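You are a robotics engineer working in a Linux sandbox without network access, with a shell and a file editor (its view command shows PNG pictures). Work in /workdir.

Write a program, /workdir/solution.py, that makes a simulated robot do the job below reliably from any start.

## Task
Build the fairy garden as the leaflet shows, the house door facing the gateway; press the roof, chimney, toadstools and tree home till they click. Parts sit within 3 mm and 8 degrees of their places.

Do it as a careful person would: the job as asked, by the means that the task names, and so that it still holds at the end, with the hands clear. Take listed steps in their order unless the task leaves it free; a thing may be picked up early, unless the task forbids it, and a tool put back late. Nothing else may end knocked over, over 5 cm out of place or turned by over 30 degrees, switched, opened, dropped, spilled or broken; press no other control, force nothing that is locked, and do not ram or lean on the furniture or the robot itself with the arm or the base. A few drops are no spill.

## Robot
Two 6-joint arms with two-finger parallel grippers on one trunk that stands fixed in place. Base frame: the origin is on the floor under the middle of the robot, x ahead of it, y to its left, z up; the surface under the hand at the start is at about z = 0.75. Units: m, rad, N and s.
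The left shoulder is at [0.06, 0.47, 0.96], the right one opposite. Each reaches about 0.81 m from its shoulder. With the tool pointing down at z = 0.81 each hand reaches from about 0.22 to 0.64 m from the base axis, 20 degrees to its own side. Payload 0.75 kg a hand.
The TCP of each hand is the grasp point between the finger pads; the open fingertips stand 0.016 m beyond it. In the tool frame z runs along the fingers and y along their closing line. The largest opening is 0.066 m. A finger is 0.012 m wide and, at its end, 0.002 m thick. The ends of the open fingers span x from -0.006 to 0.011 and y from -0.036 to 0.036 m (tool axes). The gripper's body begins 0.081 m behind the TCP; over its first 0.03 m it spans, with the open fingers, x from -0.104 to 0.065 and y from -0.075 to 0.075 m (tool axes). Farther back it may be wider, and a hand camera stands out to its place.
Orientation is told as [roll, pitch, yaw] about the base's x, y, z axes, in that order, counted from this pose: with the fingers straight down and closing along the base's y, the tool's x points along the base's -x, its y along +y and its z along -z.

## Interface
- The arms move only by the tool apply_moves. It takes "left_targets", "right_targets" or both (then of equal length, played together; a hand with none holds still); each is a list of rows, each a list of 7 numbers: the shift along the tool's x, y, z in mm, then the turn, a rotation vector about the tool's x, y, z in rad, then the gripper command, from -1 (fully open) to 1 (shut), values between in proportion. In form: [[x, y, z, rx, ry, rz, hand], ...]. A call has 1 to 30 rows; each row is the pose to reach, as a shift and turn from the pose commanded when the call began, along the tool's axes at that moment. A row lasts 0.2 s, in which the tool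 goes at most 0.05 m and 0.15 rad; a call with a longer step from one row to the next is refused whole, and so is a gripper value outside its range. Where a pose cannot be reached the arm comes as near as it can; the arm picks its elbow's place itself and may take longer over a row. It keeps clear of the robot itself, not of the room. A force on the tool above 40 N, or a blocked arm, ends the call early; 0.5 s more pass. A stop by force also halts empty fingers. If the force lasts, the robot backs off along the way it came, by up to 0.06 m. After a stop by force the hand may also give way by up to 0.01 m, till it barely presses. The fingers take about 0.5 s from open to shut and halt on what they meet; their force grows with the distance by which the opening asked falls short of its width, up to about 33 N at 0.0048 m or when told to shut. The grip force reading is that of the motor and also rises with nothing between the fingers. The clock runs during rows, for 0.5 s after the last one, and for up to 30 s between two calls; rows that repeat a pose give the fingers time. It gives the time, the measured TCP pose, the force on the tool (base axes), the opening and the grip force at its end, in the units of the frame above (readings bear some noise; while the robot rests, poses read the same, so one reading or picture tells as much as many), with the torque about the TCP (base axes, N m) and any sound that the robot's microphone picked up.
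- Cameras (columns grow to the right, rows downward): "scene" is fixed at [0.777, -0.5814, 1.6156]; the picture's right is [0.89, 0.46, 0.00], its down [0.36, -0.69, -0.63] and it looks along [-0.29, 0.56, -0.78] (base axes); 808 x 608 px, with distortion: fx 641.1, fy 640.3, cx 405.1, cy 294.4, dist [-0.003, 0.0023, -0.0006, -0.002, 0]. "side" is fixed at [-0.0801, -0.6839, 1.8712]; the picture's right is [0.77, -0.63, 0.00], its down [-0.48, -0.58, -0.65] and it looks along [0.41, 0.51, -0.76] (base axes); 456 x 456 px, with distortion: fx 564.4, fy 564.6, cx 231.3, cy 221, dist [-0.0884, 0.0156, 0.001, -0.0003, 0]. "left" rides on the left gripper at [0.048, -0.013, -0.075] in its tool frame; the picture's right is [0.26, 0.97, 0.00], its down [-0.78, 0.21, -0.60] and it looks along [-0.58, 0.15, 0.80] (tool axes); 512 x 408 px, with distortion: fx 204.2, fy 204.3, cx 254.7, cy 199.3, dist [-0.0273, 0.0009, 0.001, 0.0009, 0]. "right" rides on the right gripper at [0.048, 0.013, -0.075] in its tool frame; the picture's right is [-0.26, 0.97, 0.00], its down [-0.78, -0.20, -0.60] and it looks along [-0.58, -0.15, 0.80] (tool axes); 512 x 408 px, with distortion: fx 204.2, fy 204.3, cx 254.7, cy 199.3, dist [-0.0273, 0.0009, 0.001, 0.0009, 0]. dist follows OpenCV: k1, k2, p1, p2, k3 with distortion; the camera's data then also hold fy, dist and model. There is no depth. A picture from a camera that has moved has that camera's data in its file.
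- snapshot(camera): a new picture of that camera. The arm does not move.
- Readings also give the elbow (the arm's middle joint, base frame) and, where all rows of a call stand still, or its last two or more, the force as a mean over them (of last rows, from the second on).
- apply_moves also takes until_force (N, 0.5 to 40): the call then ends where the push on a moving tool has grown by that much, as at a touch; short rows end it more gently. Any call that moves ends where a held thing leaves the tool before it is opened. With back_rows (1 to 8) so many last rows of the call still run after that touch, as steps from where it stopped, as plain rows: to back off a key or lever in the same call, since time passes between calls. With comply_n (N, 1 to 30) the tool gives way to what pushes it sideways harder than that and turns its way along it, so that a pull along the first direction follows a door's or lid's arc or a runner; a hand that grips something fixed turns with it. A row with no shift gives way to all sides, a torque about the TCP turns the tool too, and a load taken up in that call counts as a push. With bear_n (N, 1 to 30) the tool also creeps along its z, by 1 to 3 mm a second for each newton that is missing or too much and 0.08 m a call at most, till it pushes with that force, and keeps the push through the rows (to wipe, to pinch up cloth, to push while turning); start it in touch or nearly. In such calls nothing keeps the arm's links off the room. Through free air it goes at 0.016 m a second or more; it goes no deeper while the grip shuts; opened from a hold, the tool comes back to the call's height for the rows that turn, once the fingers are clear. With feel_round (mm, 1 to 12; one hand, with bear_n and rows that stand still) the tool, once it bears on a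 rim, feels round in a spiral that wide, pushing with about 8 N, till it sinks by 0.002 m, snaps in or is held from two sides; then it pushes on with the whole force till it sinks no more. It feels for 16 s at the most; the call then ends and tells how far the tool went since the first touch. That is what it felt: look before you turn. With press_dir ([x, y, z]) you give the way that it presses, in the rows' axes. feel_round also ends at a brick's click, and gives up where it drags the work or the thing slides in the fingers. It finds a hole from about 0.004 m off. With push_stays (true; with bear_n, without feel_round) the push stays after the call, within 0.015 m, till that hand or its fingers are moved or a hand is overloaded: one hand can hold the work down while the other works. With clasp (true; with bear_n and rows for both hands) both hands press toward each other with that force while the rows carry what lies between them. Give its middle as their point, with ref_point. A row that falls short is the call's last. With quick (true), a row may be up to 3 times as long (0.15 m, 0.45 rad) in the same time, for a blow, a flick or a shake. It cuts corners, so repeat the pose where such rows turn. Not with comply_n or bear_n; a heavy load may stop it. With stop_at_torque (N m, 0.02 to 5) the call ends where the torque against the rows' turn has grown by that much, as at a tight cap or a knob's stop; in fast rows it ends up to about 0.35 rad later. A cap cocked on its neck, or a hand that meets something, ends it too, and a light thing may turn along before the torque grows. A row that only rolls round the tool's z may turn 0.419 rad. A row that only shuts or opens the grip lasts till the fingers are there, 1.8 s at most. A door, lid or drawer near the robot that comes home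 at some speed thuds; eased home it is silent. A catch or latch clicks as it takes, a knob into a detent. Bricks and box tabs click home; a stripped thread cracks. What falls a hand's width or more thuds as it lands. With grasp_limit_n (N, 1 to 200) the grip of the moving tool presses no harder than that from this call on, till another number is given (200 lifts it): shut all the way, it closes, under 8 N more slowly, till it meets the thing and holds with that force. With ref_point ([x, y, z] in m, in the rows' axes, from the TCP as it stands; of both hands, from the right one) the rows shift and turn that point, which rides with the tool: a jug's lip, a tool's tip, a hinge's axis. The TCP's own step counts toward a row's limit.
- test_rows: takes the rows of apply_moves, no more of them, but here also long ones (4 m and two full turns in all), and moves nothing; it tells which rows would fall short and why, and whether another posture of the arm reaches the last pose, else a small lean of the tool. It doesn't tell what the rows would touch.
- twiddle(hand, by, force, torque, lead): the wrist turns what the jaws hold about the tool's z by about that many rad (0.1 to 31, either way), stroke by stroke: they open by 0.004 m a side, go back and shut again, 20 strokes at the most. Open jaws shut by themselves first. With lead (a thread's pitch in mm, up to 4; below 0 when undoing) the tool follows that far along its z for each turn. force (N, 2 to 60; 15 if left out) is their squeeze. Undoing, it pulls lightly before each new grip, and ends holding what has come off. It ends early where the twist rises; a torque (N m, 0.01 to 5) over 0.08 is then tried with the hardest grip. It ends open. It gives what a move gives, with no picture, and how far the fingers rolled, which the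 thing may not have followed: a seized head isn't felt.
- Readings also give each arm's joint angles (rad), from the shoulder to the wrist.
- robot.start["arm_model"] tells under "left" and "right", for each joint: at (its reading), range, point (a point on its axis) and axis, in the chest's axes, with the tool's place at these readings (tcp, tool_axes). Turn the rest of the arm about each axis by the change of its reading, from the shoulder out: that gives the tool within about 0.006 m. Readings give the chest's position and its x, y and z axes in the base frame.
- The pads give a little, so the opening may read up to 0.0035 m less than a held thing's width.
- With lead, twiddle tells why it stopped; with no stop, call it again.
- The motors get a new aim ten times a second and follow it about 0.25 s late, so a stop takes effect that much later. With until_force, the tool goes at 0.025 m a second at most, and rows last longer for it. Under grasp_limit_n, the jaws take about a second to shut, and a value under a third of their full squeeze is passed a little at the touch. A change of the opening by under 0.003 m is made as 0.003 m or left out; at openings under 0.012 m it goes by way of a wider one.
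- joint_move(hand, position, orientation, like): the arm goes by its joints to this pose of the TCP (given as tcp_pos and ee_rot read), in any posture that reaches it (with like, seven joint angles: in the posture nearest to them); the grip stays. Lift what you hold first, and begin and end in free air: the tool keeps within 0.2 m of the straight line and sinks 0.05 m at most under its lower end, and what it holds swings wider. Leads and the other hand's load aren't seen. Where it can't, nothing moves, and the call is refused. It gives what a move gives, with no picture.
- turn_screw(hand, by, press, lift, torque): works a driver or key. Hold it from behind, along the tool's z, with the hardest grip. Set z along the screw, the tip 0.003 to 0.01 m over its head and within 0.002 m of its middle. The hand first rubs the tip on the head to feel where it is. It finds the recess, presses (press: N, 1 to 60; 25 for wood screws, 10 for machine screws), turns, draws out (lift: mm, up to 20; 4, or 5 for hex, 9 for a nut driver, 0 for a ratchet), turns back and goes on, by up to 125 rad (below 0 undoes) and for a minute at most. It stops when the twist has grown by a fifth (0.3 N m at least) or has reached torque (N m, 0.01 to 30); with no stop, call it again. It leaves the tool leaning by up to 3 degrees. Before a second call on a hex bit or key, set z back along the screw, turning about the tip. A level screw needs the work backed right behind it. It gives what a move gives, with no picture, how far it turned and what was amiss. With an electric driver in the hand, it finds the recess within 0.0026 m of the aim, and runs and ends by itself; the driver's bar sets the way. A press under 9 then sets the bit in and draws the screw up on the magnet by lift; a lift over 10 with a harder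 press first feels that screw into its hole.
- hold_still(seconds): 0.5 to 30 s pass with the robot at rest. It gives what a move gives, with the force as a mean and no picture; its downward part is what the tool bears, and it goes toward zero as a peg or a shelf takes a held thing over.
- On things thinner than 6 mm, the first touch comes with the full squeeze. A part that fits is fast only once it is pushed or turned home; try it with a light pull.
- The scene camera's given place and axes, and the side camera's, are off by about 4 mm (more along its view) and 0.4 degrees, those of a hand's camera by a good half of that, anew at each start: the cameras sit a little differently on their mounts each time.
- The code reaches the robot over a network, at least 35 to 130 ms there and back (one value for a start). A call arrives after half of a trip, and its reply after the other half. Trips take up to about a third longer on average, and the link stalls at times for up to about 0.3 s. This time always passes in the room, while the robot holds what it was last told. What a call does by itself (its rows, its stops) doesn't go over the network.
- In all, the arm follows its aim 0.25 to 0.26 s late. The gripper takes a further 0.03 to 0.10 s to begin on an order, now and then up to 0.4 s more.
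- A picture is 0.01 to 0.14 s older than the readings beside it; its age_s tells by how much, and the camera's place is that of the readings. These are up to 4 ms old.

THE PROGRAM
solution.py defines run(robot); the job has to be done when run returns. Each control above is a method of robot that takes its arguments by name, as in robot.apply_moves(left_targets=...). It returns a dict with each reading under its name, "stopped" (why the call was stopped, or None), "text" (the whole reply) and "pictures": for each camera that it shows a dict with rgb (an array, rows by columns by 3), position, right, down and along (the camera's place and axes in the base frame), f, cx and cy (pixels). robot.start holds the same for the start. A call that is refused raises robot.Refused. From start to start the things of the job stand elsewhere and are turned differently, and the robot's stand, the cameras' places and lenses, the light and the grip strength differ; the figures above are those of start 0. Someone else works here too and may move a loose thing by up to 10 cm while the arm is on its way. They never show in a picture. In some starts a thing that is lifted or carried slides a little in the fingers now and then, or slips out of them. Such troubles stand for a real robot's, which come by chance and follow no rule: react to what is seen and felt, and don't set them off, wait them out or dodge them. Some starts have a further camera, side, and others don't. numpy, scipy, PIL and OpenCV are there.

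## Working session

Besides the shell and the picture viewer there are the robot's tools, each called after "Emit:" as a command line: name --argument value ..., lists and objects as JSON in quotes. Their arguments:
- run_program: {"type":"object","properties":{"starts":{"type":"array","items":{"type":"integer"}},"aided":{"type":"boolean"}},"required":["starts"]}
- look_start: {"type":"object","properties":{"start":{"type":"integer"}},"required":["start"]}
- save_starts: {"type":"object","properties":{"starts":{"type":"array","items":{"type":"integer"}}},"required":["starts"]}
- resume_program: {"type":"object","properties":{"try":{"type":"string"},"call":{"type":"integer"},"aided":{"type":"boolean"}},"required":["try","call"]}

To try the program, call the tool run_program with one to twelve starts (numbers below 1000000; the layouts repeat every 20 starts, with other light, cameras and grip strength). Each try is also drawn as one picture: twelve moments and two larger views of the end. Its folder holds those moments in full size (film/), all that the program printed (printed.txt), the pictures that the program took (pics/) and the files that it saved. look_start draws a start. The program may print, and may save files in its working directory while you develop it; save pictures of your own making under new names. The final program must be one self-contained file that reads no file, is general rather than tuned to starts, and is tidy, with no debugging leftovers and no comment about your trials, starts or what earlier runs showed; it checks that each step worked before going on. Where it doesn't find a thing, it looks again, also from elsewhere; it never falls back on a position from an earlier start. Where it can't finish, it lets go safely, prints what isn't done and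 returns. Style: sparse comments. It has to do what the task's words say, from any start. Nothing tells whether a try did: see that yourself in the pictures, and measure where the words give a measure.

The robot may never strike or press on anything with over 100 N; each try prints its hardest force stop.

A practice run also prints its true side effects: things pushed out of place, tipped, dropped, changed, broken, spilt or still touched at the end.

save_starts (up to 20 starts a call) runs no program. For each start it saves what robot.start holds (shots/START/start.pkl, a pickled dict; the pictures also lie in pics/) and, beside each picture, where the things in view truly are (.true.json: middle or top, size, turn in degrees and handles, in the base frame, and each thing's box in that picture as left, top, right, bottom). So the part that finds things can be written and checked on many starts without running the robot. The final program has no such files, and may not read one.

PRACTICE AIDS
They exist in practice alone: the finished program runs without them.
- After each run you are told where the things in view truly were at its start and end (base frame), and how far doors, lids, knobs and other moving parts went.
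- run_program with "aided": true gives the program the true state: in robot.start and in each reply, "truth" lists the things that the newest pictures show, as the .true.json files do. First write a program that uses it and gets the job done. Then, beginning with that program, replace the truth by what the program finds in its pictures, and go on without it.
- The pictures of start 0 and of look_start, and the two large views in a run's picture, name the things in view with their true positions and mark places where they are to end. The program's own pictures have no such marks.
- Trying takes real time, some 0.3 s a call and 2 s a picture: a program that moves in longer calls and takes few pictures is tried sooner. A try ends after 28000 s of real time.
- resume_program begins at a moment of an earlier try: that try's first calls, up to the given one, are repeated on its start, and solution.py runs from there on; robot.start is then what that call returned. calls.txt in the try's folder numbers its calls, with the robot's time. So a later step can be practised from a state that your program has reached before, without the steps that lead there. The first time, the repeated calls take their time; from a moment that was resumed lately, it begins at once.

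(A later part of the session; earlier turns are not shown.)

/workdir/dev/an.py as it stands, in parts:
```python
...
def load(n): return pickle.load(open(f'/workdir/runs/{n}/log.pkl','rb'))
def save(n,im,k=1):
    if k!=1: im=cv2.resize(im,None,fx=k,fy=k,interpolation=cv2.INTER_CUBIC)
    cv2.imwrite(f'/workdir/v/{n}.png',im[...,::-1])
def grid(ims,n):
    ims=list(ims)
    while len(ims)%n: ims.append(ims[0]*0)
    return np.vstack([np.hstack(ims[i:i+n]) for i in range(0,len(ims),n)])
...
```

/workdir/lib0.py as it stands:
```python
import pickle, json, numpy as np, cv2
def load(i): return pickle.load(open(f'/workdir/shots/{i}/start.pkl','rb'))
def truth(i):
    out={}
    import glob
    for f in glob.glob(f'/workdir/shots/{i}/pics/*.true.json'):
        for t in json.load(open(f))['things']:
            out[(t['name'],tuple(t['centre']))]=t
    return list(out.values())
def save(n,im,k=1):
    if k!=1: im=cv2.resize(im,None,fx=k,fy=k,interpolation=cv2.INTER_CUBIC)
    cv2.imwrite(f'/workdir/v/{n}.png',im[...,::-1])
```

View /workdir/v/a.png

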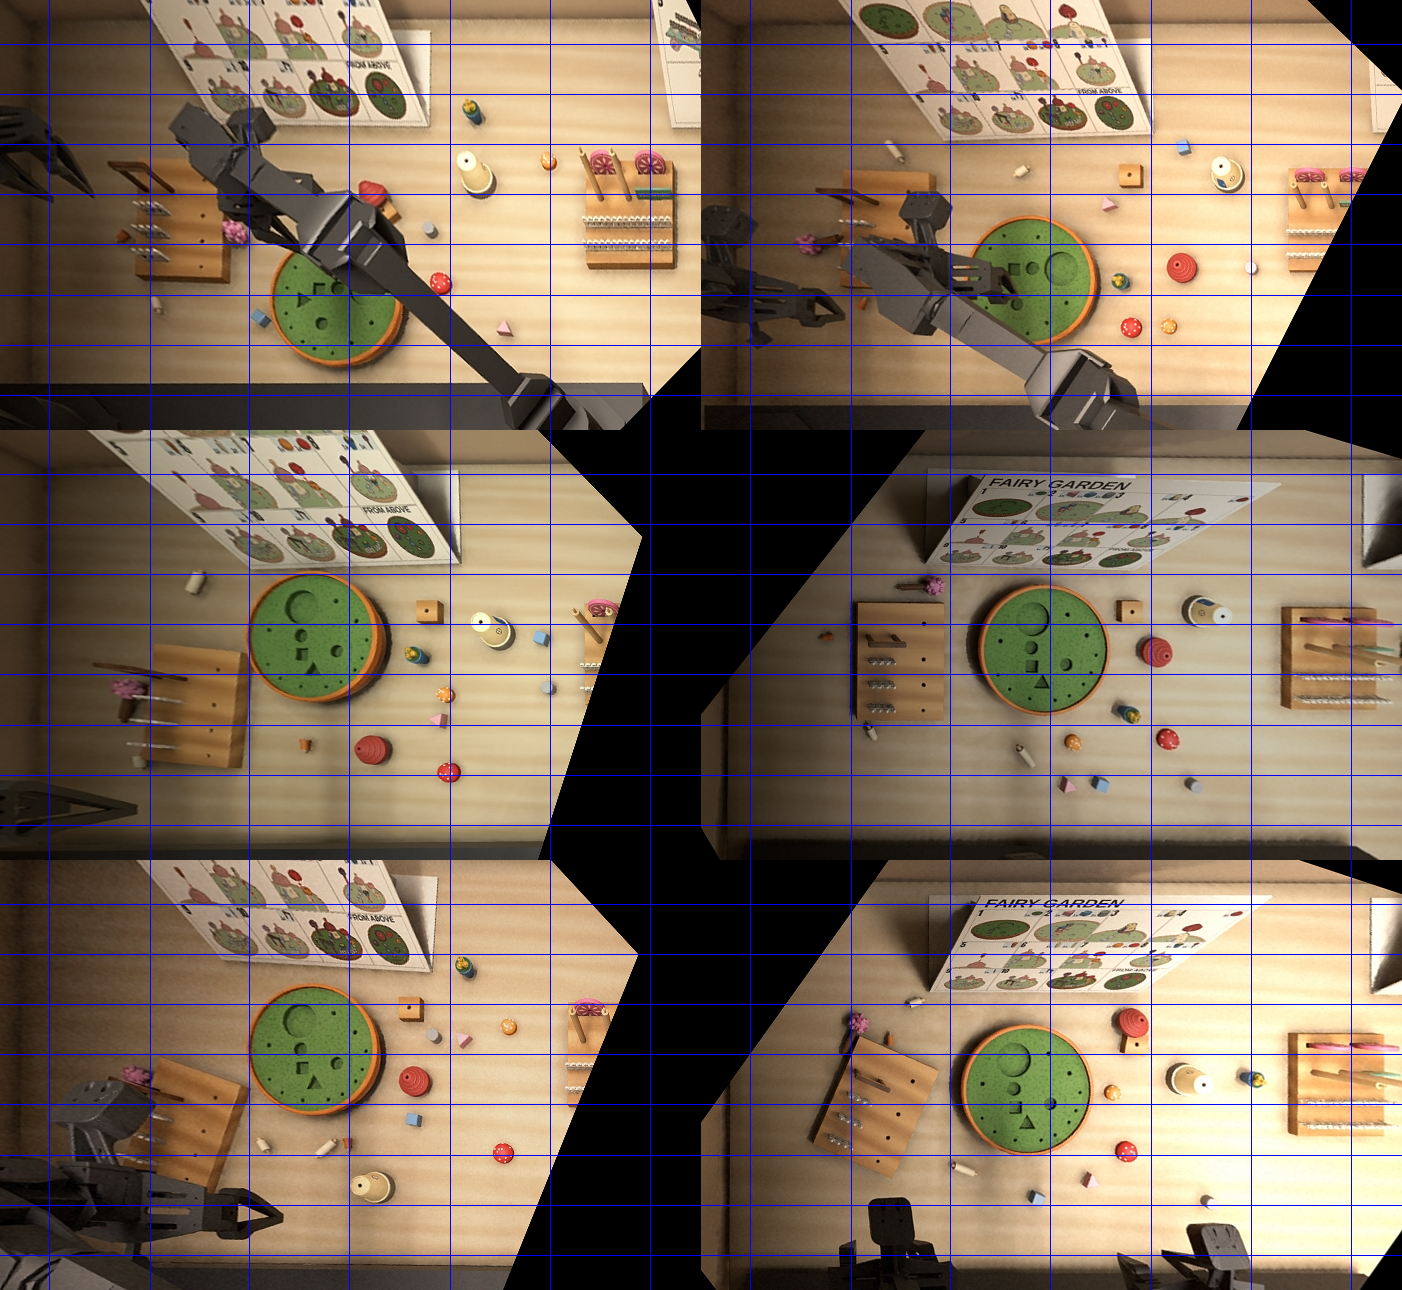

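```bash
cd /workdir; ls; ls dev runs; wc -l dev/*.py
```

```text
dev
lib0.py
pics
runs
shots
solution.py
start0
v
dev:
V.pkl
__pycache__
an.py
avg.npy
cal0.py
cam.py
dyn0.py
dyn1.py
ex.py
ex2.py
kin.py
sau0.py

runs:
002_start2
003_start0
004_start0
004_start1
004_start2
005_start0
006_start0
   22 dev/an.py
   30 dev/cal0.py
   27 dev/cam.py
   29 dev/dyn0.py
   36 dev/dyn1.py
   33 dev/ex.py
   36 dev/ex2.py
   47 dev/kin.py
   47 dev/sau0.py
  307 total
```

```bash
cd /workdir; cat dev/kin.py dev/ex.py dev/ex2.py dev/an.py dev/cam.py
```

```text
import numpy as np
from scipy.spatial.transform import Rotation as Rot
DOWN=np.diag([-1.,1,-1])
LINK=np.array([[0,0,1.],[0,1,0],[-1,0,0]])
UP,FORE,HAND,BEND=0.30585,0.3,0.19974,0.19595
def rx(a): c,s=np.cos(a),np.sin(a); return np.array([[1,0,0],[0,c,-s],[0,s,c]])
def ry(a): c,s=np.cos(a),np.sin(a); return np.array([[c,0,s],[0,1,0],[-s,0,c]])
def rz(a): c,s=np.cos(a),np.sin(a); return np.array([[c,-s,0],[s,c,0],[0,0,1]])
def T(R=None,p=None):
    M=np.eye(4)
    if R is not None: M[:3,:3]=R
    if p is not None: M[:3,3]=p
    return M
def inv(M): return T(M[:3,:3].T,-M[:3,:3].T@M[:3,3])
def rv(R): return Rot.from_matrix(R).as_rotvec()
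def ex(v): return Rot.from_rotvec(v).as_matrix()
def sh(h): return np.array([0.06,0.47 if h=='left' else -0.47,0.96])
def fk(h,q):
    A=rz(q[0]); a=q[1]+BEND
    e=sh(h)+A@np.array([np.sin(a),0,np.cos(a)])*UP
    F=A@ry(q[1]+q[2]-np.pi/2); w=e+F[:,0]*FORE
    R=F@rx(q[3])@ry(q[4])@rx(q[5])@LINK
    return T(R,w+R[:,2]*HAND)
def ik(h,M,near=None):
    w=M[:3,3]-M[:3,2]*HAND-sh(h); d=np.linalg.norm(w)
    if d>UP+FORE: return None
    q0=np.arctan2(w[1],w[0]); el=np.arctan2(np.hypot(w[0],w[1]),w[2])
    a=el-np.arccos((UP**2+d*d-FORE**2)/(2*UP*d)); b=el+np.arccos((FORE**2+d*d-UP**2)/(2*FORE*d))
    q1=a-BEND; q2=b-q1
    W=(rz(q0)@ry(b-np.pi/2)).T@M[:3,:3]@LINK.T
    q4=np.arccos(np.clip(W[0,0],-1,1)); q3=np.arctan2(W[1,0],-W[2,0]); q5=np.arctan2(W[0,1],W[0,2])
    if abs(q3)>np.pi/2 and near is None or near is not None and np.cos(q3-near[3])<0: q3,q4,q5=q3-np.sign(q3)*np.pi,-q4,q5-np.sign(q5)*np.pi
    return np.array([q0,q1,q2,q3,q4,q5])
def pose(r,h): return T(Rot.from_euler('xyz',r[h+'_ee_rot']).as_matrix()@DOWN,r[h+'_tcp_pos'])
def eul(M): return Rot.from_matrix(M[:3,:3]@DOWN).as_euler('xyz')
def joints(r,h):
    q=np.array(r[h+'_joint angles'])[[0,1,3,4,5,6]]
    return q*np.array([-1,1,1,-1,1,-1]) if h=='left' else q
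def jac(h,q):
    M=fk(h,q); J=np.zeros((6,6))
    for i in range(6):
        d=np.zeros(6); d[i]=1e-6; N=fk(h,q+d)
        J[:3,i]=(N[:3,3]-M[:3,3])/1e-6; J[3:,i]=rv(N[:3,:3]@M[:3,:3].T)/1e-6
    return J
def aim(h,p,tilt,az=None,roll=0):
    if az is None: d=np.array(p)-sh(h); az=np.arctan2(d[1],d[0])
    return T(rz(az)@ry(-tilt)@DOWN@rz(roll),p)
import pickle,time
from kin import *
class X:
    def __init__(s,robot):
        s.r=robot; s.log=[]; s.last=robot.start; s.cmd={h:pose(robot.start,h) for h in('left','right')}; s.g={'left':-1,'right':-1}; s.tag=''
    def call(s,name,**k):
        r=getattr(s.r,name)(**k)
        if 'clock' in r: s.last=r
        s.log.append(dict(name=name,k=k,r=r,cmd={h:m.copy() for h,m in s.cmd.items()},last=s.last,tag=s.tag))
        if r.get('stopped'): print(len(s.log),'STOP',r['stopped'])
        for key in r:
            if 'reach' in key or 'sound' in key or 'hear' in key: print(len(s.log),key,r[key])
        return r
    def rows(s,h,Ms,g=None,**k):
        if g is not None: s.g[h]=g
        rows=[]
        for M in Ms:
            D=inv(s.cmd[h])@M; rows.append([float(v) for v in [*(D[:3,3]*1000),*rv(D[:3,:3]),s.g[h]]])
        s.cmd[h]=Ms[-1].copy()
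        return s.call('apply_moves',**{h+'_targets':rows},**k)
    def line(s,A,B,step=0.035,ang=0.12):
        v=rv(B[:3,:3]@A[:3,:3].T); n=int(max(np.linalg.norm(B[:3,3]-A[:3,3])/step,np.linalg.norm(v)/ang))+1
        return [T(ex(v*t)@A[:3,:3],A[:3,3]+t*(B[:3,3]-A[:3,3])) for t in np.arange(1,n+1)/n]
    def go(s,h,M,g=None,step=0.035,rest=1,**k):
        L=s.line(s.cmd[h],M,step)+[M]*rest
        for i in range(0,len(L),30): r=s.rows(h,L[i:i+30],g,**k)
        return r
    def jm(s,h,M):
        s.cmd[h]=M.copy()
        return s.call('joint_move',hand=h,position=[float(v) for v in M[:3,3]],orientation=[float(v) for v in eul(M)])
    def snap(s,c): return s.call('snapshot',camera=c)
    def pose(s,h): return pose(s.last,h)
    def dump(s): pickle.dump((s.r.start,s.log),open('log.pkl','wb'))
from ex import *
def grav(h,q):
    A=rz(q[0]); a=q[1]+BEND; u=A@np.array([np.sin(a),0,np.cos(a)])
    F=A@ry(q[1]+q[2]-np.pi/2); W=F@rx(q[3]); G=W@ry(q[4])@rx(q[5])
    hand=0.9*G[:,0]+0.15*G[:,2]; fore=hand+3.5*F[:,0]
    return np.array([np.cross(c,[0,0,-1])@ax for c,ax in((hand,A[:,2]),(fore+5.5*u,A[:,1]),(fore,A[:,1]),(hand,F[:,0]),(hand,W[:,1]),(hand,G[:,0]))])
SOFT=np.array([0,2.7,3.3,12,3,0])/1000
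PLAY=np.array([4.5,12.5,9,3,3,4.5])/1000
OFF={'right':np.array([-4.7,3.2,-3.1,5.3,16.1,-26.1])/1000,'left':np.array([0.7,3,-5.5,-8.4,16.7,13.8])/1000}
class Y(X):
    def q(s,h): return ik(h,s.pose(h))
    def true(s,h): return fk(h,s.q(h)+OFF[h])
    def path(s,h,Ms,g=None,rest=1,centre=True,**k):
        q=s.q(h); C=[]; d=np.zeros(6)
        for M in Ms:
            n=ik(h,M)
            if n is None: raise ValueError('unreachable')
            n=n-OFF[h]; d=np.clip(d+(n-q)/0.0015,-1,1); q=n
            C.append(fk(h,q-SOFT*grav(h,q)+PLAY*d))
        C+= [C[-1]]*rest
        if centre: C.append(fk(h,q-SOFT*grav(h,q)+PLAY*d*0.4))
        for i in range(0,len(C),30): r=s.rows(h,C[i:i+30],g,**k)
        s.log[-1]['goal']=Ms[-1]
        return r
    def to(s,h,M,g=None,step=0.03,fine=0,**k):
        r=s.path(h,s.line(s.true(h),M,step,0.11),g,**k)
        for i in range(fine):
            if np.linalg.norm(s.true(h)[:3,3]-M[:3,3])<0.0007: break
            r=s.path(h,[M])
        return r
    def grip(s,h,g,**k): return s.rows(h,[s.cmd[h]],g,**k)
def up(M,d): N=M.copy(); N[2,3]+=d; return N
def mintilt(h,p,t0=0,**k):
    for t in np.arange(t0,1.3,0.03):
        M=aim(h,p,t,**k); q=ik(h,M)
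        if q is not None and q[2]>0.6: return t
import pickle,cv2,sys
from kin import *
np.set_printoptions(precision=1,suppress=True,linewidth=200)
def load(n): return pickle.load(open(f'/workdir/runs/{n}/log.pkl','rb'))
def save(n,im,k=1):
    if k!=1: im=cv2.resize(im,None,fx=k,fy=k,interpolation=cv2.INTER_CUBIC)
    cv2.imwrite(f'/workdir/v/{n}.png',im[...,::-1])
def grid(ims,n):
    ims=list(ims)
    while len(ims)%n: ims.append(ims[0]*0)
    return np.vstack([np.hstack(ims[i:i+n]) for i in range(0,len(ims),n)])
def plot(series,W=520,H=170,title=''):
    im=np.full((H,W,3),255,np.uint8); ys=np.concatenate([np.asarray(s[1] if isinstance(s,tuple) else s,float) for s in series]); lo,hi=ys.min(),ys.max(); hi=max(hi,lo+1e-6)
    S=[s if isinstance(s,tuple) else (np.arange(len(s)),s) for s in series]; xs=np.concatenate([s[0] for s in S]); x0,x1=xs.min(),xs.max()
    st=10**np.floor(np.log10(hi-lo)); st=st/5 if (hi-lo)/st<2 else st/2 if (hi-lo)/st<4 else st
    Y=lambda y:int(H-8-(y-lo)/(hi-lo)*(H-16)); Xf=lambda x:int(35+(x-x0)/(x1-x0+1e-9)*(W-45))
    for g in np.arange(np.ceil(lo/st)*st,hi,st):
        cv2.line(im,(35,Y(g)),(W,Y(g)),(225,225,225)); cv2.putText(im,'%g'%round(g,3),(0,Y(g)+4),0,0.38,(0,0,0),1,16)
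    for (x,y),c in zip(S,[(0,0,220),(230,120,0),(0,150,0),(200,0,0),(150,0,150),(0,160,160)]*3):
        P=np.array([[Xf(a),Y(b)] for a,b in zip(x,y)]); cv2.polylines(im,[P],False,c,1,16)
        for p in P: cv2.circle(im,tuple(int(v) for v in p),2,c,-1)
    cv2.putText(im,title,(40,12),0,0.45,(0,0,0),1,16); return im
from an import *
sys.path.insert(0,'/workdir')
import lib0
class Cam:
    def __init__(s,p,M=None):
        s.p=p; s.rgb=p['rgb']; s.K=np.array([[p['f'],0,p['cx']],[0,p.get('fy',p['f']),p['cy']],[0,0,1.]]); s.d=np.array(p.get('dist',np.zeros(5)),float)
        R=np.array([p['right'],p['down'],p['along']]).T; u,_,v=np.linalg.svd(R)
        s.M=T(u@v,p['position']) if M is None else M
    def proj(s,P,M=None):
        M=s.M if M is None else M
        c=(np.asarray(P)-M[:3,3])@M[:3,:3]; z=np.maximum(c[...,2],1e-4); x=c[...,0]/z; y=c[...,1]/z
        r=np.minimum(x*x+y*y,4.0); k1,k2,p1,p2,k3=s.d; f=1+r*(k1+r*(k2+r*k3))
        return np.stack([(x*f+2*p1*x*y+p2*(r+2*x*x))*s.K[0,0]+s.K[0,2],(y*f+p1*(r+2*y*y)+2*p2*x*y)*s.K[1,1]+s.K[1,2]],-1)
    def ray(s,uv,M=None):
        M=s.M if M is None else M
        n=cv2.undistortPointsIter(np.asarray(uv,float).reshape(-1,1,2),s.K,s.d,None,None,(3,30,1e-8))[:,0]
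        return np.c_[n,np.ones(len(n))]@M[:3,:3].T
    def plane(s,uv,z,M=None):
        M=s.M if M is None else M
        r=s.ray(uv,M); return M[:3,3]+r*((z-M[2,3])/r[:,2])[:,None]
    def rect(s,F,half,res,z=0,M=None):
        g=np.arange(-half,half+res/2,res); X,Y=np.meshgrid(g,-g)
        P=np.stack([X,Y,X*0+z],-1)@F[:3,:3].T+F[:3,3]
        uv=s.proj(P,M).astype(np.float32)
        return cv2.remap(s.rgb,uv[...,0],uv[...,1],cv2.INTER_CUBIC)
def tr(i,name): return [t for t in lib0.truth(i) if t['name']==name][0]
def frame(t,z=0.75): return T(rz(np.radians(t['yaw'])),[*t['centre'][:2],z])
```

```bash
cd /workdir; cat lib0.py dev/cal0.py dev/sau0.py; python -c "
import lib0,json
for t in lib0.truth(0): print(json.dumps(t))
"; ls v | head -80; ls runs/006_start0 runs/006_start0/pics | head -80
```

```text
import pickle, json, numpy as np, cv2
def load(i): return pickle.load(open(f'/workdir/shots/{i}/start.pkl','rb'))
def truth(i):
    out={}
    import glob
    for f in glob.glob(f'/workdir/shots/{i}/pics/*.true.json'):
        for t in json.load(open(f))['things']:
            out[(t['name'],tuple(t['centre']))]=t
    return list(out.values())
def save(n,im,k=1):
    if k!=1: im=cv2.resize(im,None,fx=k,fy=k,interpolation=cv2.INTER_CUBIC)
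    cv2.imwrite(f'/workdir/v/{n}.png',im[...,::-1])
from sau0 import *
V=pickle.load(open('V.pkl','rb'))
def grav(h,q):
    A=rz(q[0]); a=q[1]+BEND; s=sh(h); e=s+A@np.array([np.sin(a),0,np.cos(a)])*UP
    F=A@ry(q[1]+q[2]-np.pi/2); w=e+F[:,0]*FORE; W=F@rx(q[3]); G=W@ry(q[4])@rx(q[5])
    ms=[(0.8,(s+e)/2+0.1*(e-s),1),(1.1,e+F[:,0]*0.17,2),(0.85,w+G[:,0]*0.1+G[:,2]*0.018,5)]
    ax=[(s,A[:,2]),(s,A[:,1]),(e,A[:,1]),(w,F[:,0]),(w,W[:,1]),(w,G[:,0])]
    return np.array([sum(np.cross(c-p,[0,0,-9.81*m])@u for m,c,k in ms if k>=j) for j,(p,u) in enumerate(ax)])
for v in V:
    Tl=pose(v['last'],v['h']); v['q']=ik(v['h'],Tl); v['X']=inv(Tl)@v['c'].M; v['g']=grav(v['h'],v['q'])
    v['dq']=v['q']-ik(v['h'],v['cmd'])
def fit(mode):
    def unpack(x):
        H=np.c_[HOLES,np.full(11,0.030)]+np.c_[x[:22].reshape(11,2),np.full(11,x[22])]; return H,x[23:32].reshape(3,3),x[32:].reshape(3,2,-1)
    def res(x,ret=False):
        H,S,A=unpack(x); out=[];per=[]
        for v in V:
            a=A[v['i'],int(v['h']=='left')]; F=v['F']@T(rz(S[v['i'],2]),[*S[v['i'],:2],0])
            q=v['q']+a[:6]
            if mode>=1: q=q+a[12:18]*v['g']*[1,1,1,3,3,3]
            if mode>=2: q=q+a[18:24]*np.clip((v['dq']-[0,.02,.012,0,0.002,0])/[.005,.012,.012,.005,.005,.005],-1,1)
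            M=inv(F)@fk(v['h'],q)@pert(v['X'],a[6:12])
            r=(v['c'].proj(H[v['k']],M)-v['uv']).ravel(); out.append(r/0.25); per.append(r)
        if ret: return per
        return np.r_[np.concatenate(out),x[:22]/0.001,x[22]/0.003,(S/[0.0003,0.0003,0.005]).ravel(),(A/np.r_[[.05]*6,[.002]*3,[.004]*3,[0.003]*6,[0.003]*6][:A.shape[2]]).ravel()]
    s=least_squares(res,np.zeros(32+6*[12,18,24][mode]),loss='soft_l1',f_scale=2,x_scale=0.01,max_nfev=25)
    per=res(s.x,True); H,S,A=unpack(s.x)
    print('mode',mode,'rms',[round(float(np.median(np.abs(np.concatenate([p for p,v in zip(per,V) if v['i']==i and v['h']==h])))*1.48),2) for i in range(3) for h in('right','left')])
    print(H*1000 if mode==2 else H[0]*1000); print(A.reshape(6,-1)*1000)
for m in range(3): fit(m)
from cam import *
from scipy.optimize import least_squares
HOLES=np.array([[43.5,70],[83.3,31.8],[-84,12],[103.7,-5],[95.6,-40.2],[82.2,-62.6],[55.6,-86.6],[-85.2,-54],[-61.2,-80.6],[-21.4,-96.4],[28.4,-96.5]])/1000
def blobs(rgb):
    f=rgb.astype(np.float32); g=f[...,1]
    green=((f[...,1]>f[...,0]*1.05)&(f[...,1]>f[...,2]*1.25)&(g>25)).astype(np.uint8)
    green=cv2.morphologyEx(green,cv2.MORPH_OPEN,np.ones((3,3),np.uint8))
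    b=cv2.morphologyEx(cv2.GaussianBlur(g,(0,0),1.5),cv2.MORPH_CLOSE,cv2.getStructuringElement(2,(23,23)))
    d=1-g/np.maximum(b,1); n,l,st,ce=cv2.connectedComponentsWithStats((d>0.45).astype(np.uint8)); out=[]
    for k in range(1,n):
        if not 3<=st[k,4]<=300: continue
        m=(l==k).astype(np.uint8); ring=cv2.dilate(m,np.ones((7,7),np.uint8))-cv2.dilate(m,np.ones((3,3),np.uint8))
        if green[ring>0].mean()<0.85: continue
        m=cv2.dilate(m,np.ones((3,3),np.uint8))>0; w=np.clip(d[m]-0.3,0,0.4); yy,xx=np.nonzero(m)
        out.append([xx@w/w.sum(),yy@w/w.sum()])
    return np.array(out).reshape(-1,2),green
def pert(M,x): return M@T(ex(x[3:]),x[:3])
def locate(c,F,z=0.030):
    B,green=blobs(c.rgb); P=np.c_[HOLES,np.full(11,z)]; M0=inv(F)@c.M
    if len(B)<4: return None
    uv=c.proj(P,M0); best=None
    for i in range(11):
        for j in range(len(B)):
            if np.linalg.norm(uv[i]-B[j])>40: continue
            a=c.ray(uv[i],np.eye(4))[0]; b=c.ray(B[j],np.eye(4))[0]; a/=np.linalg.norm(a); b/=np.linalg.norm(b)
            M=pert(M0,np.r_[0,0,0,np.cross(b,a)])
            for th in (9,6,3):
                D=np.linalg.norm(c.proj(P,M)[:,None]-B,axis=2); k=D.argmin(1); ok=D.min(1)<th
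                if ok.sum()<2: break
                s=least_squares(lambda x:np.r_[(c.proj(P[ok],pert(M0,x))-B[k[ok]]).ravel(),x[:3]/0.03,x[3:]/0.2],np.zeros(6),method='lm'); M=pert(M0,s.x)
            else:
                sc=ok.sum()-s.cost/4
                if best is None or sc>best[0]: best=(sc,M,np.nonzero(ok)[0],B[k[ok]])
    return best
if __name__=='__main__':
    V=[]
    for i in range(3):
        st,log=load(f'004_start{i}'); F=frame(tr(i,'garden saucer'))
        for e in log:
            if e['name']!='snapshot': continue
            h=e['k']['camera']; c=Cam(e['r']['pictures'][h]); b=locate(c,F)
            if b is None or len(b[2])<6: continue
            V.append(dict(i=i,h=h,c=c,F=F,M=b[1],k=b[2],uv=b[3],last=e['last'],cmd=e['cmd'][h]))
    pickle.dump(V,open('V.pkl','wb'))
    for v in V:
        E=inv(v['c'].M)@v['F']@v['M']; Tl=pose(v['last'],v['h']); X=inv(Tl)@v['c'].M; E=X@E@inv(X)
        print(v['i'],v['h'][0],len(v['k']),E[:3,3]*1000,np.degrees(rv(E[:3,:3])),'base',Tl[:3,:3]@E[:3,3]*1000,Tl[:3,:3]@np.degrees(rv(E[:3,:3])),ik(v['h'],Tl))
{"name": "garden saucer", "centre": [0.539, 0.013, 0.767], "size": [0.254, 0.254, 0.035], "yaw": -94.0, "tilt": 0, "foot_top_z": [0.75, 0.785], "box": [42, 96, 196, 228]}
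{"name": "pot house", "centre": [0.506, -0.404, 0.777], "size": [0.064, 0.064, 0.054], "yaw": -88.0, "tilt": 0, "foot_top_z": [0.75, 0.804]}
{"name": "round stepping stone", "centre": [0.436, -0.342, 0.758], "size": [0.024, 0.024, 0.017], "yaw": 97.0, "tilt": 0, "foot_top_z": [0.75, 0.767]}
{"name": "square stepping stone", "centre": [0.556, -0.168, 0.758], "size": [0.022, 0.022, 0.017], "yaw": -123.0, "tilt": 0, "foot_top_z": [0.75, 0.767], "box": [18, 149, 35, 156]}
{"name": "three-sided stepping stone", "centre": [0.507, -0.161, 0.758], "size": [0.028, 0.025, 0.017], "yaw": 79.0, "tilt": 0, "foot_top_z": [0.75, 0.767], "box": [9, 126, 36, 146]}
{"name": "little flower pot", "centre": [0.708, -0.285, 0.769], "size": [0.032, 0.032, 0.038], "yaw": 154.0, "tilt": 0, "foot_top_z": [0.75, 0.788]}
{"name": "fence panel", "centre": [0.422, 0.335, 0.78], "size": [0.05, 0.006, 0.036], "yaw": -93.0, "tilt": 0, "foot_top_z": [0.762, 0.798], "box": [302, 146, 333, 162]}
{"name": "fence panel", "centre": [0.467, 0.333, 0.78], "size": [0.05, 0.006, 0.036], "yaw": -93.0, "tilt": 0, "foot_top_z": [0.762, 0.798], "box": [292, 169, 318, 183]}
{"name": "fence panel", "centre": [0.512, 0.331, 0.78], "size": [0.05, 0.006, 0.036], "yaw": -93.0, "tilt": 0, "foot_top_z": [0.762, 0.798], "box": [283, 189, 310, 205]}
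{"name": "garden gateway", "centre": [0.557, 0.329, 0.798], "size": [0.068, 0.008, 0.072], "yaw": -93.0, "tilt": 0, "foot_top_z": [0.762, 0.834], "box": [273, 206, 310, 236]}
{"name": "house roof", "centre": [0.426, -0.239, 0.768], "size": [0.058, 0.058, 0.037], "yaw": 21.0, "tilt": 0, "foot_top_z": [0.75, 0.787]}
{"name": "chimney", "centre": [0.354, 0.378, 0.756], "size": [0.015, 0.015, 0.027], "yaw": 162.0, "tilt": 84, "foot_top_z": [0.746, 0.767], "box": [344, 109, 362, 120]}
{"name": "tall stalk", "centre": [0.626, 0.196, 0.757], "size": [0.015, 0.015, 0.054], "yaw": 53.0, "tilt": 90, "foot_top_z": [0.75, 0.765], "box": [211, 212, 229, 229]}
{"name": "red toadstool cap", "centre": [0.358, -0.066, 0.76], "size": [0.04, 0.04, 0.021], "yaw": -125.0, "tilt": 0, "foot_top_z": [0.75, 0.771], "box": [39, 22, 79, 61]}
{"name": "short stalk", "centre": [0.628, 0.397, 0.757], "size": [0.015, 0.015, 0.037], "yaw": -4.0, "tilt": 90, "foot_top_z": [0.75, 0.765], "box": [299, 235, 306, 241]}
{"name": "orange toadstool cap", "centre": [0.268, -0.263, 0.759], "size": [0.03, 0.03, 0.017], "yaw": -140.0, "tilt": 0, "foot_top_z": [0.75, 0.767]}
a.png
b.png
leaf.png
leaf.py
m0.png
m12.png
m16.png
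m4.png
m8.png
runs/006_start0:
calls.txt
film
film.png
log.pkl
pics
printed.txt
solution.py

runs/006_start0/pics:
000_left.json
000_left.png
000_right.json
000_right.png
000_scene.json
000_scene.png
000_side.json
000_side.png
007_right.json
007_right.png
010_right.json
010_right.png
016_right.json
016_right.png
020_right.json
020_right.png
022_left.json
022_left.png
032_right.json
032_right.png
035_right.json
035_right.png
041_right.json
041_right.png
045_right.json
045_right.png
047_left.json
047_left.png
057_right.json
057_right.png
060_right.json
060_right.png
066_right.json
066_right.png
070_right.json
070_right.png
072_left.json
072_left.png
082_right.json
082_right.png
085_right.json
085_right.png
091_right.json
091_right.png
094_right.json
094_right.png
097_left.json
097_left.png
109_left.json
109_left.png
114_left.json
114_left.png
119_left.json
119_left.png
123_left.json
123_left.png
128_left.json
128_left.png
132_left.json
132_left.png
137_left.json
137_left.png
141_left.json
141_left.png
146_left.json
146_left.png
149_left.json
149_left.png
151_left.json
151_left.png
```

View /workdir/start0/pics/000_scene.png

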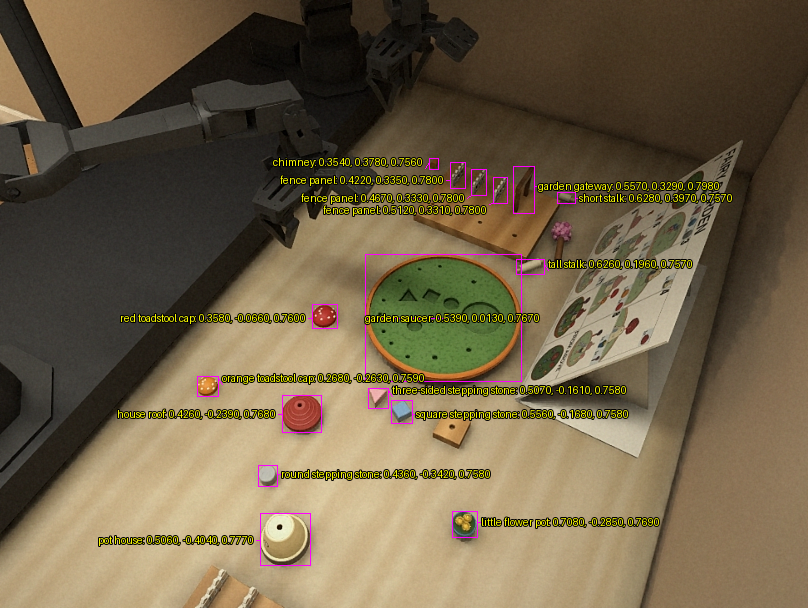

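View /workdir/v/leaf.png

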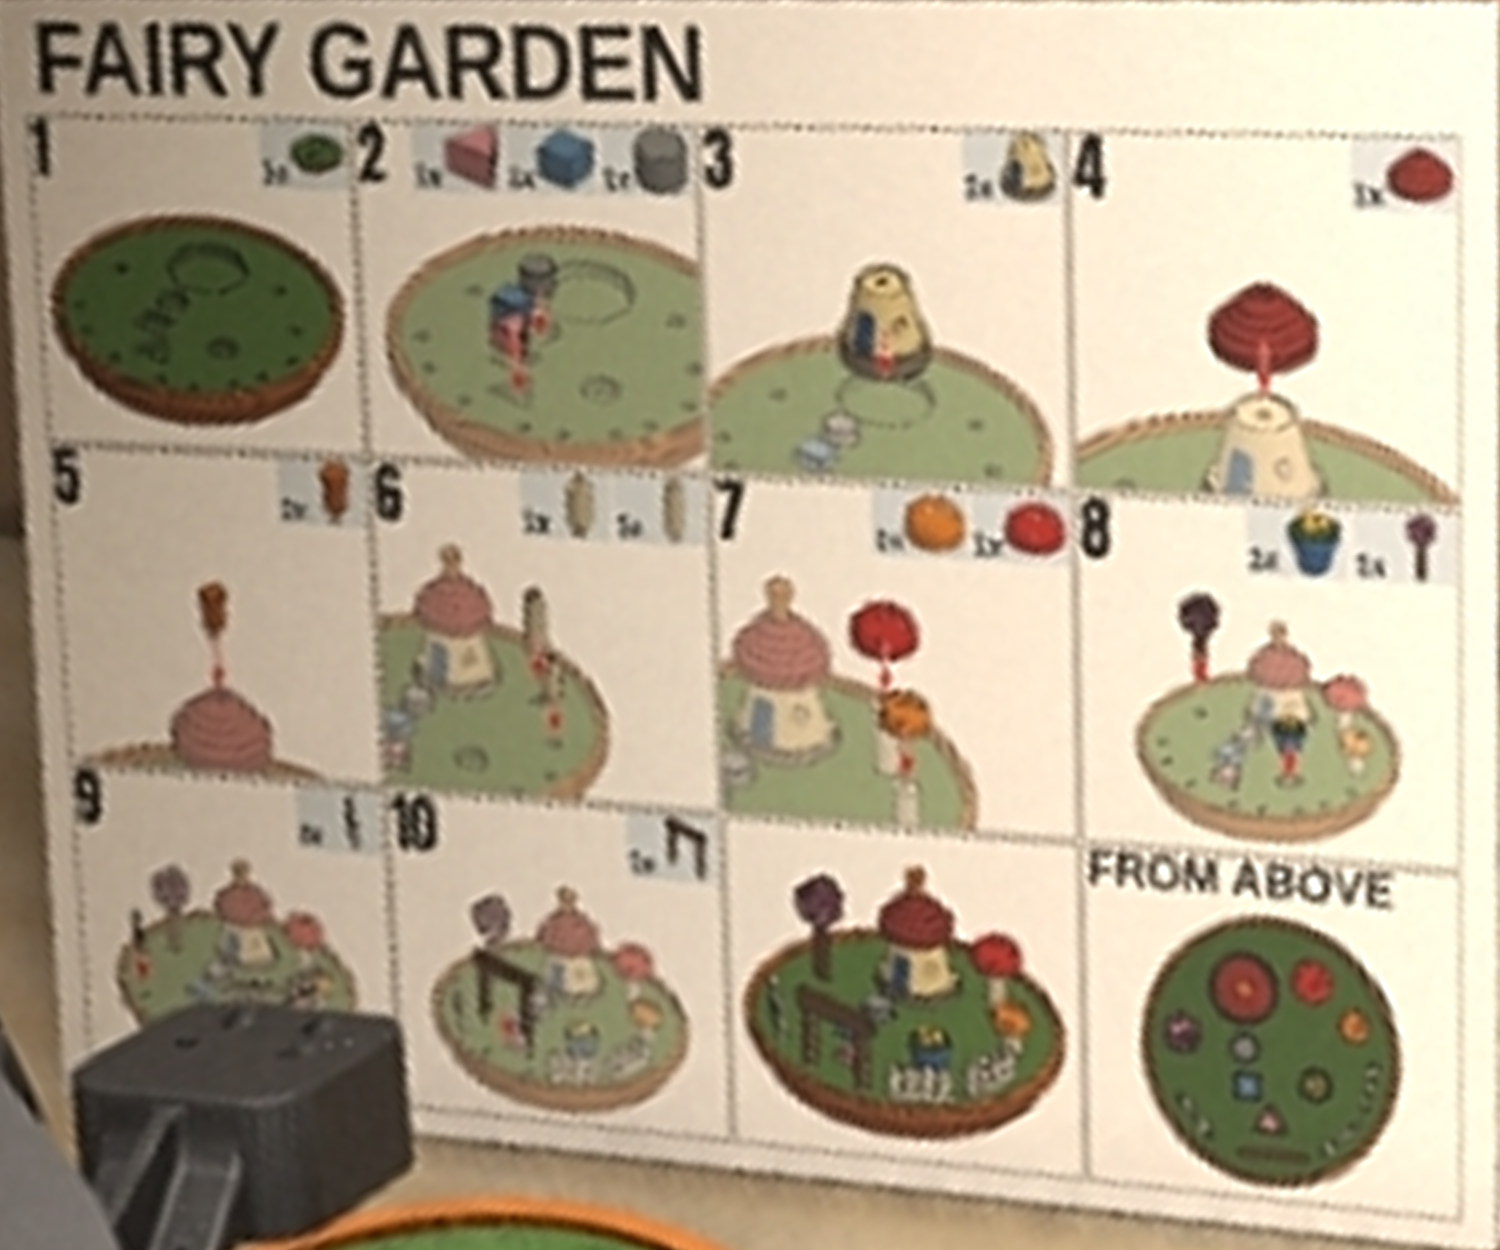

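```bash
cd /workdir/dev; cat > t.py <<'E'
from cam import *
st,log=load('006_start0')
ims=[]
for i,e in enumerate(log):
    if e['name']=='snapshot':
        c=e['k']['camera']; im=e['r']['pictures'][c]['rgb'][::-1,::-1].copy()
        cv2.putText(im,f"{i} {e['tag']}",(5,20),0,0.6,(255,255,0),2); ims.append(im); print(i,c,e['tag'])
save('a',grid(ims[-12:],4))
E
python t.py | tr '\n' ';'
```

```text
5 right orange toadstool cap;7 right orange toadstool cap;12 right orange toadstool cap;15 right orange toadstool cap;17 left orange toadstool cap;25 right pot house;27 right pot house;32 right pot house;35 right pot house;37 left pot house;45 right little flower pot;47 right little flower pot;52 right little flower pot;55 right little flower pot;57 left little flower pot;65 right three-sided stepping stone;67 right three-sided stepping stone;72 right three-sided stepping stone;75 right three-sided stepping stone;77 left three-sided stepping stone;87 left left;91 left left;95 left left;99 left left;103 left left;107 left left;111 left left;115 left left;119 left left;122 left saucer;124 left saucer;126 left saucer;129 left push;131 left push;138 left push;
```

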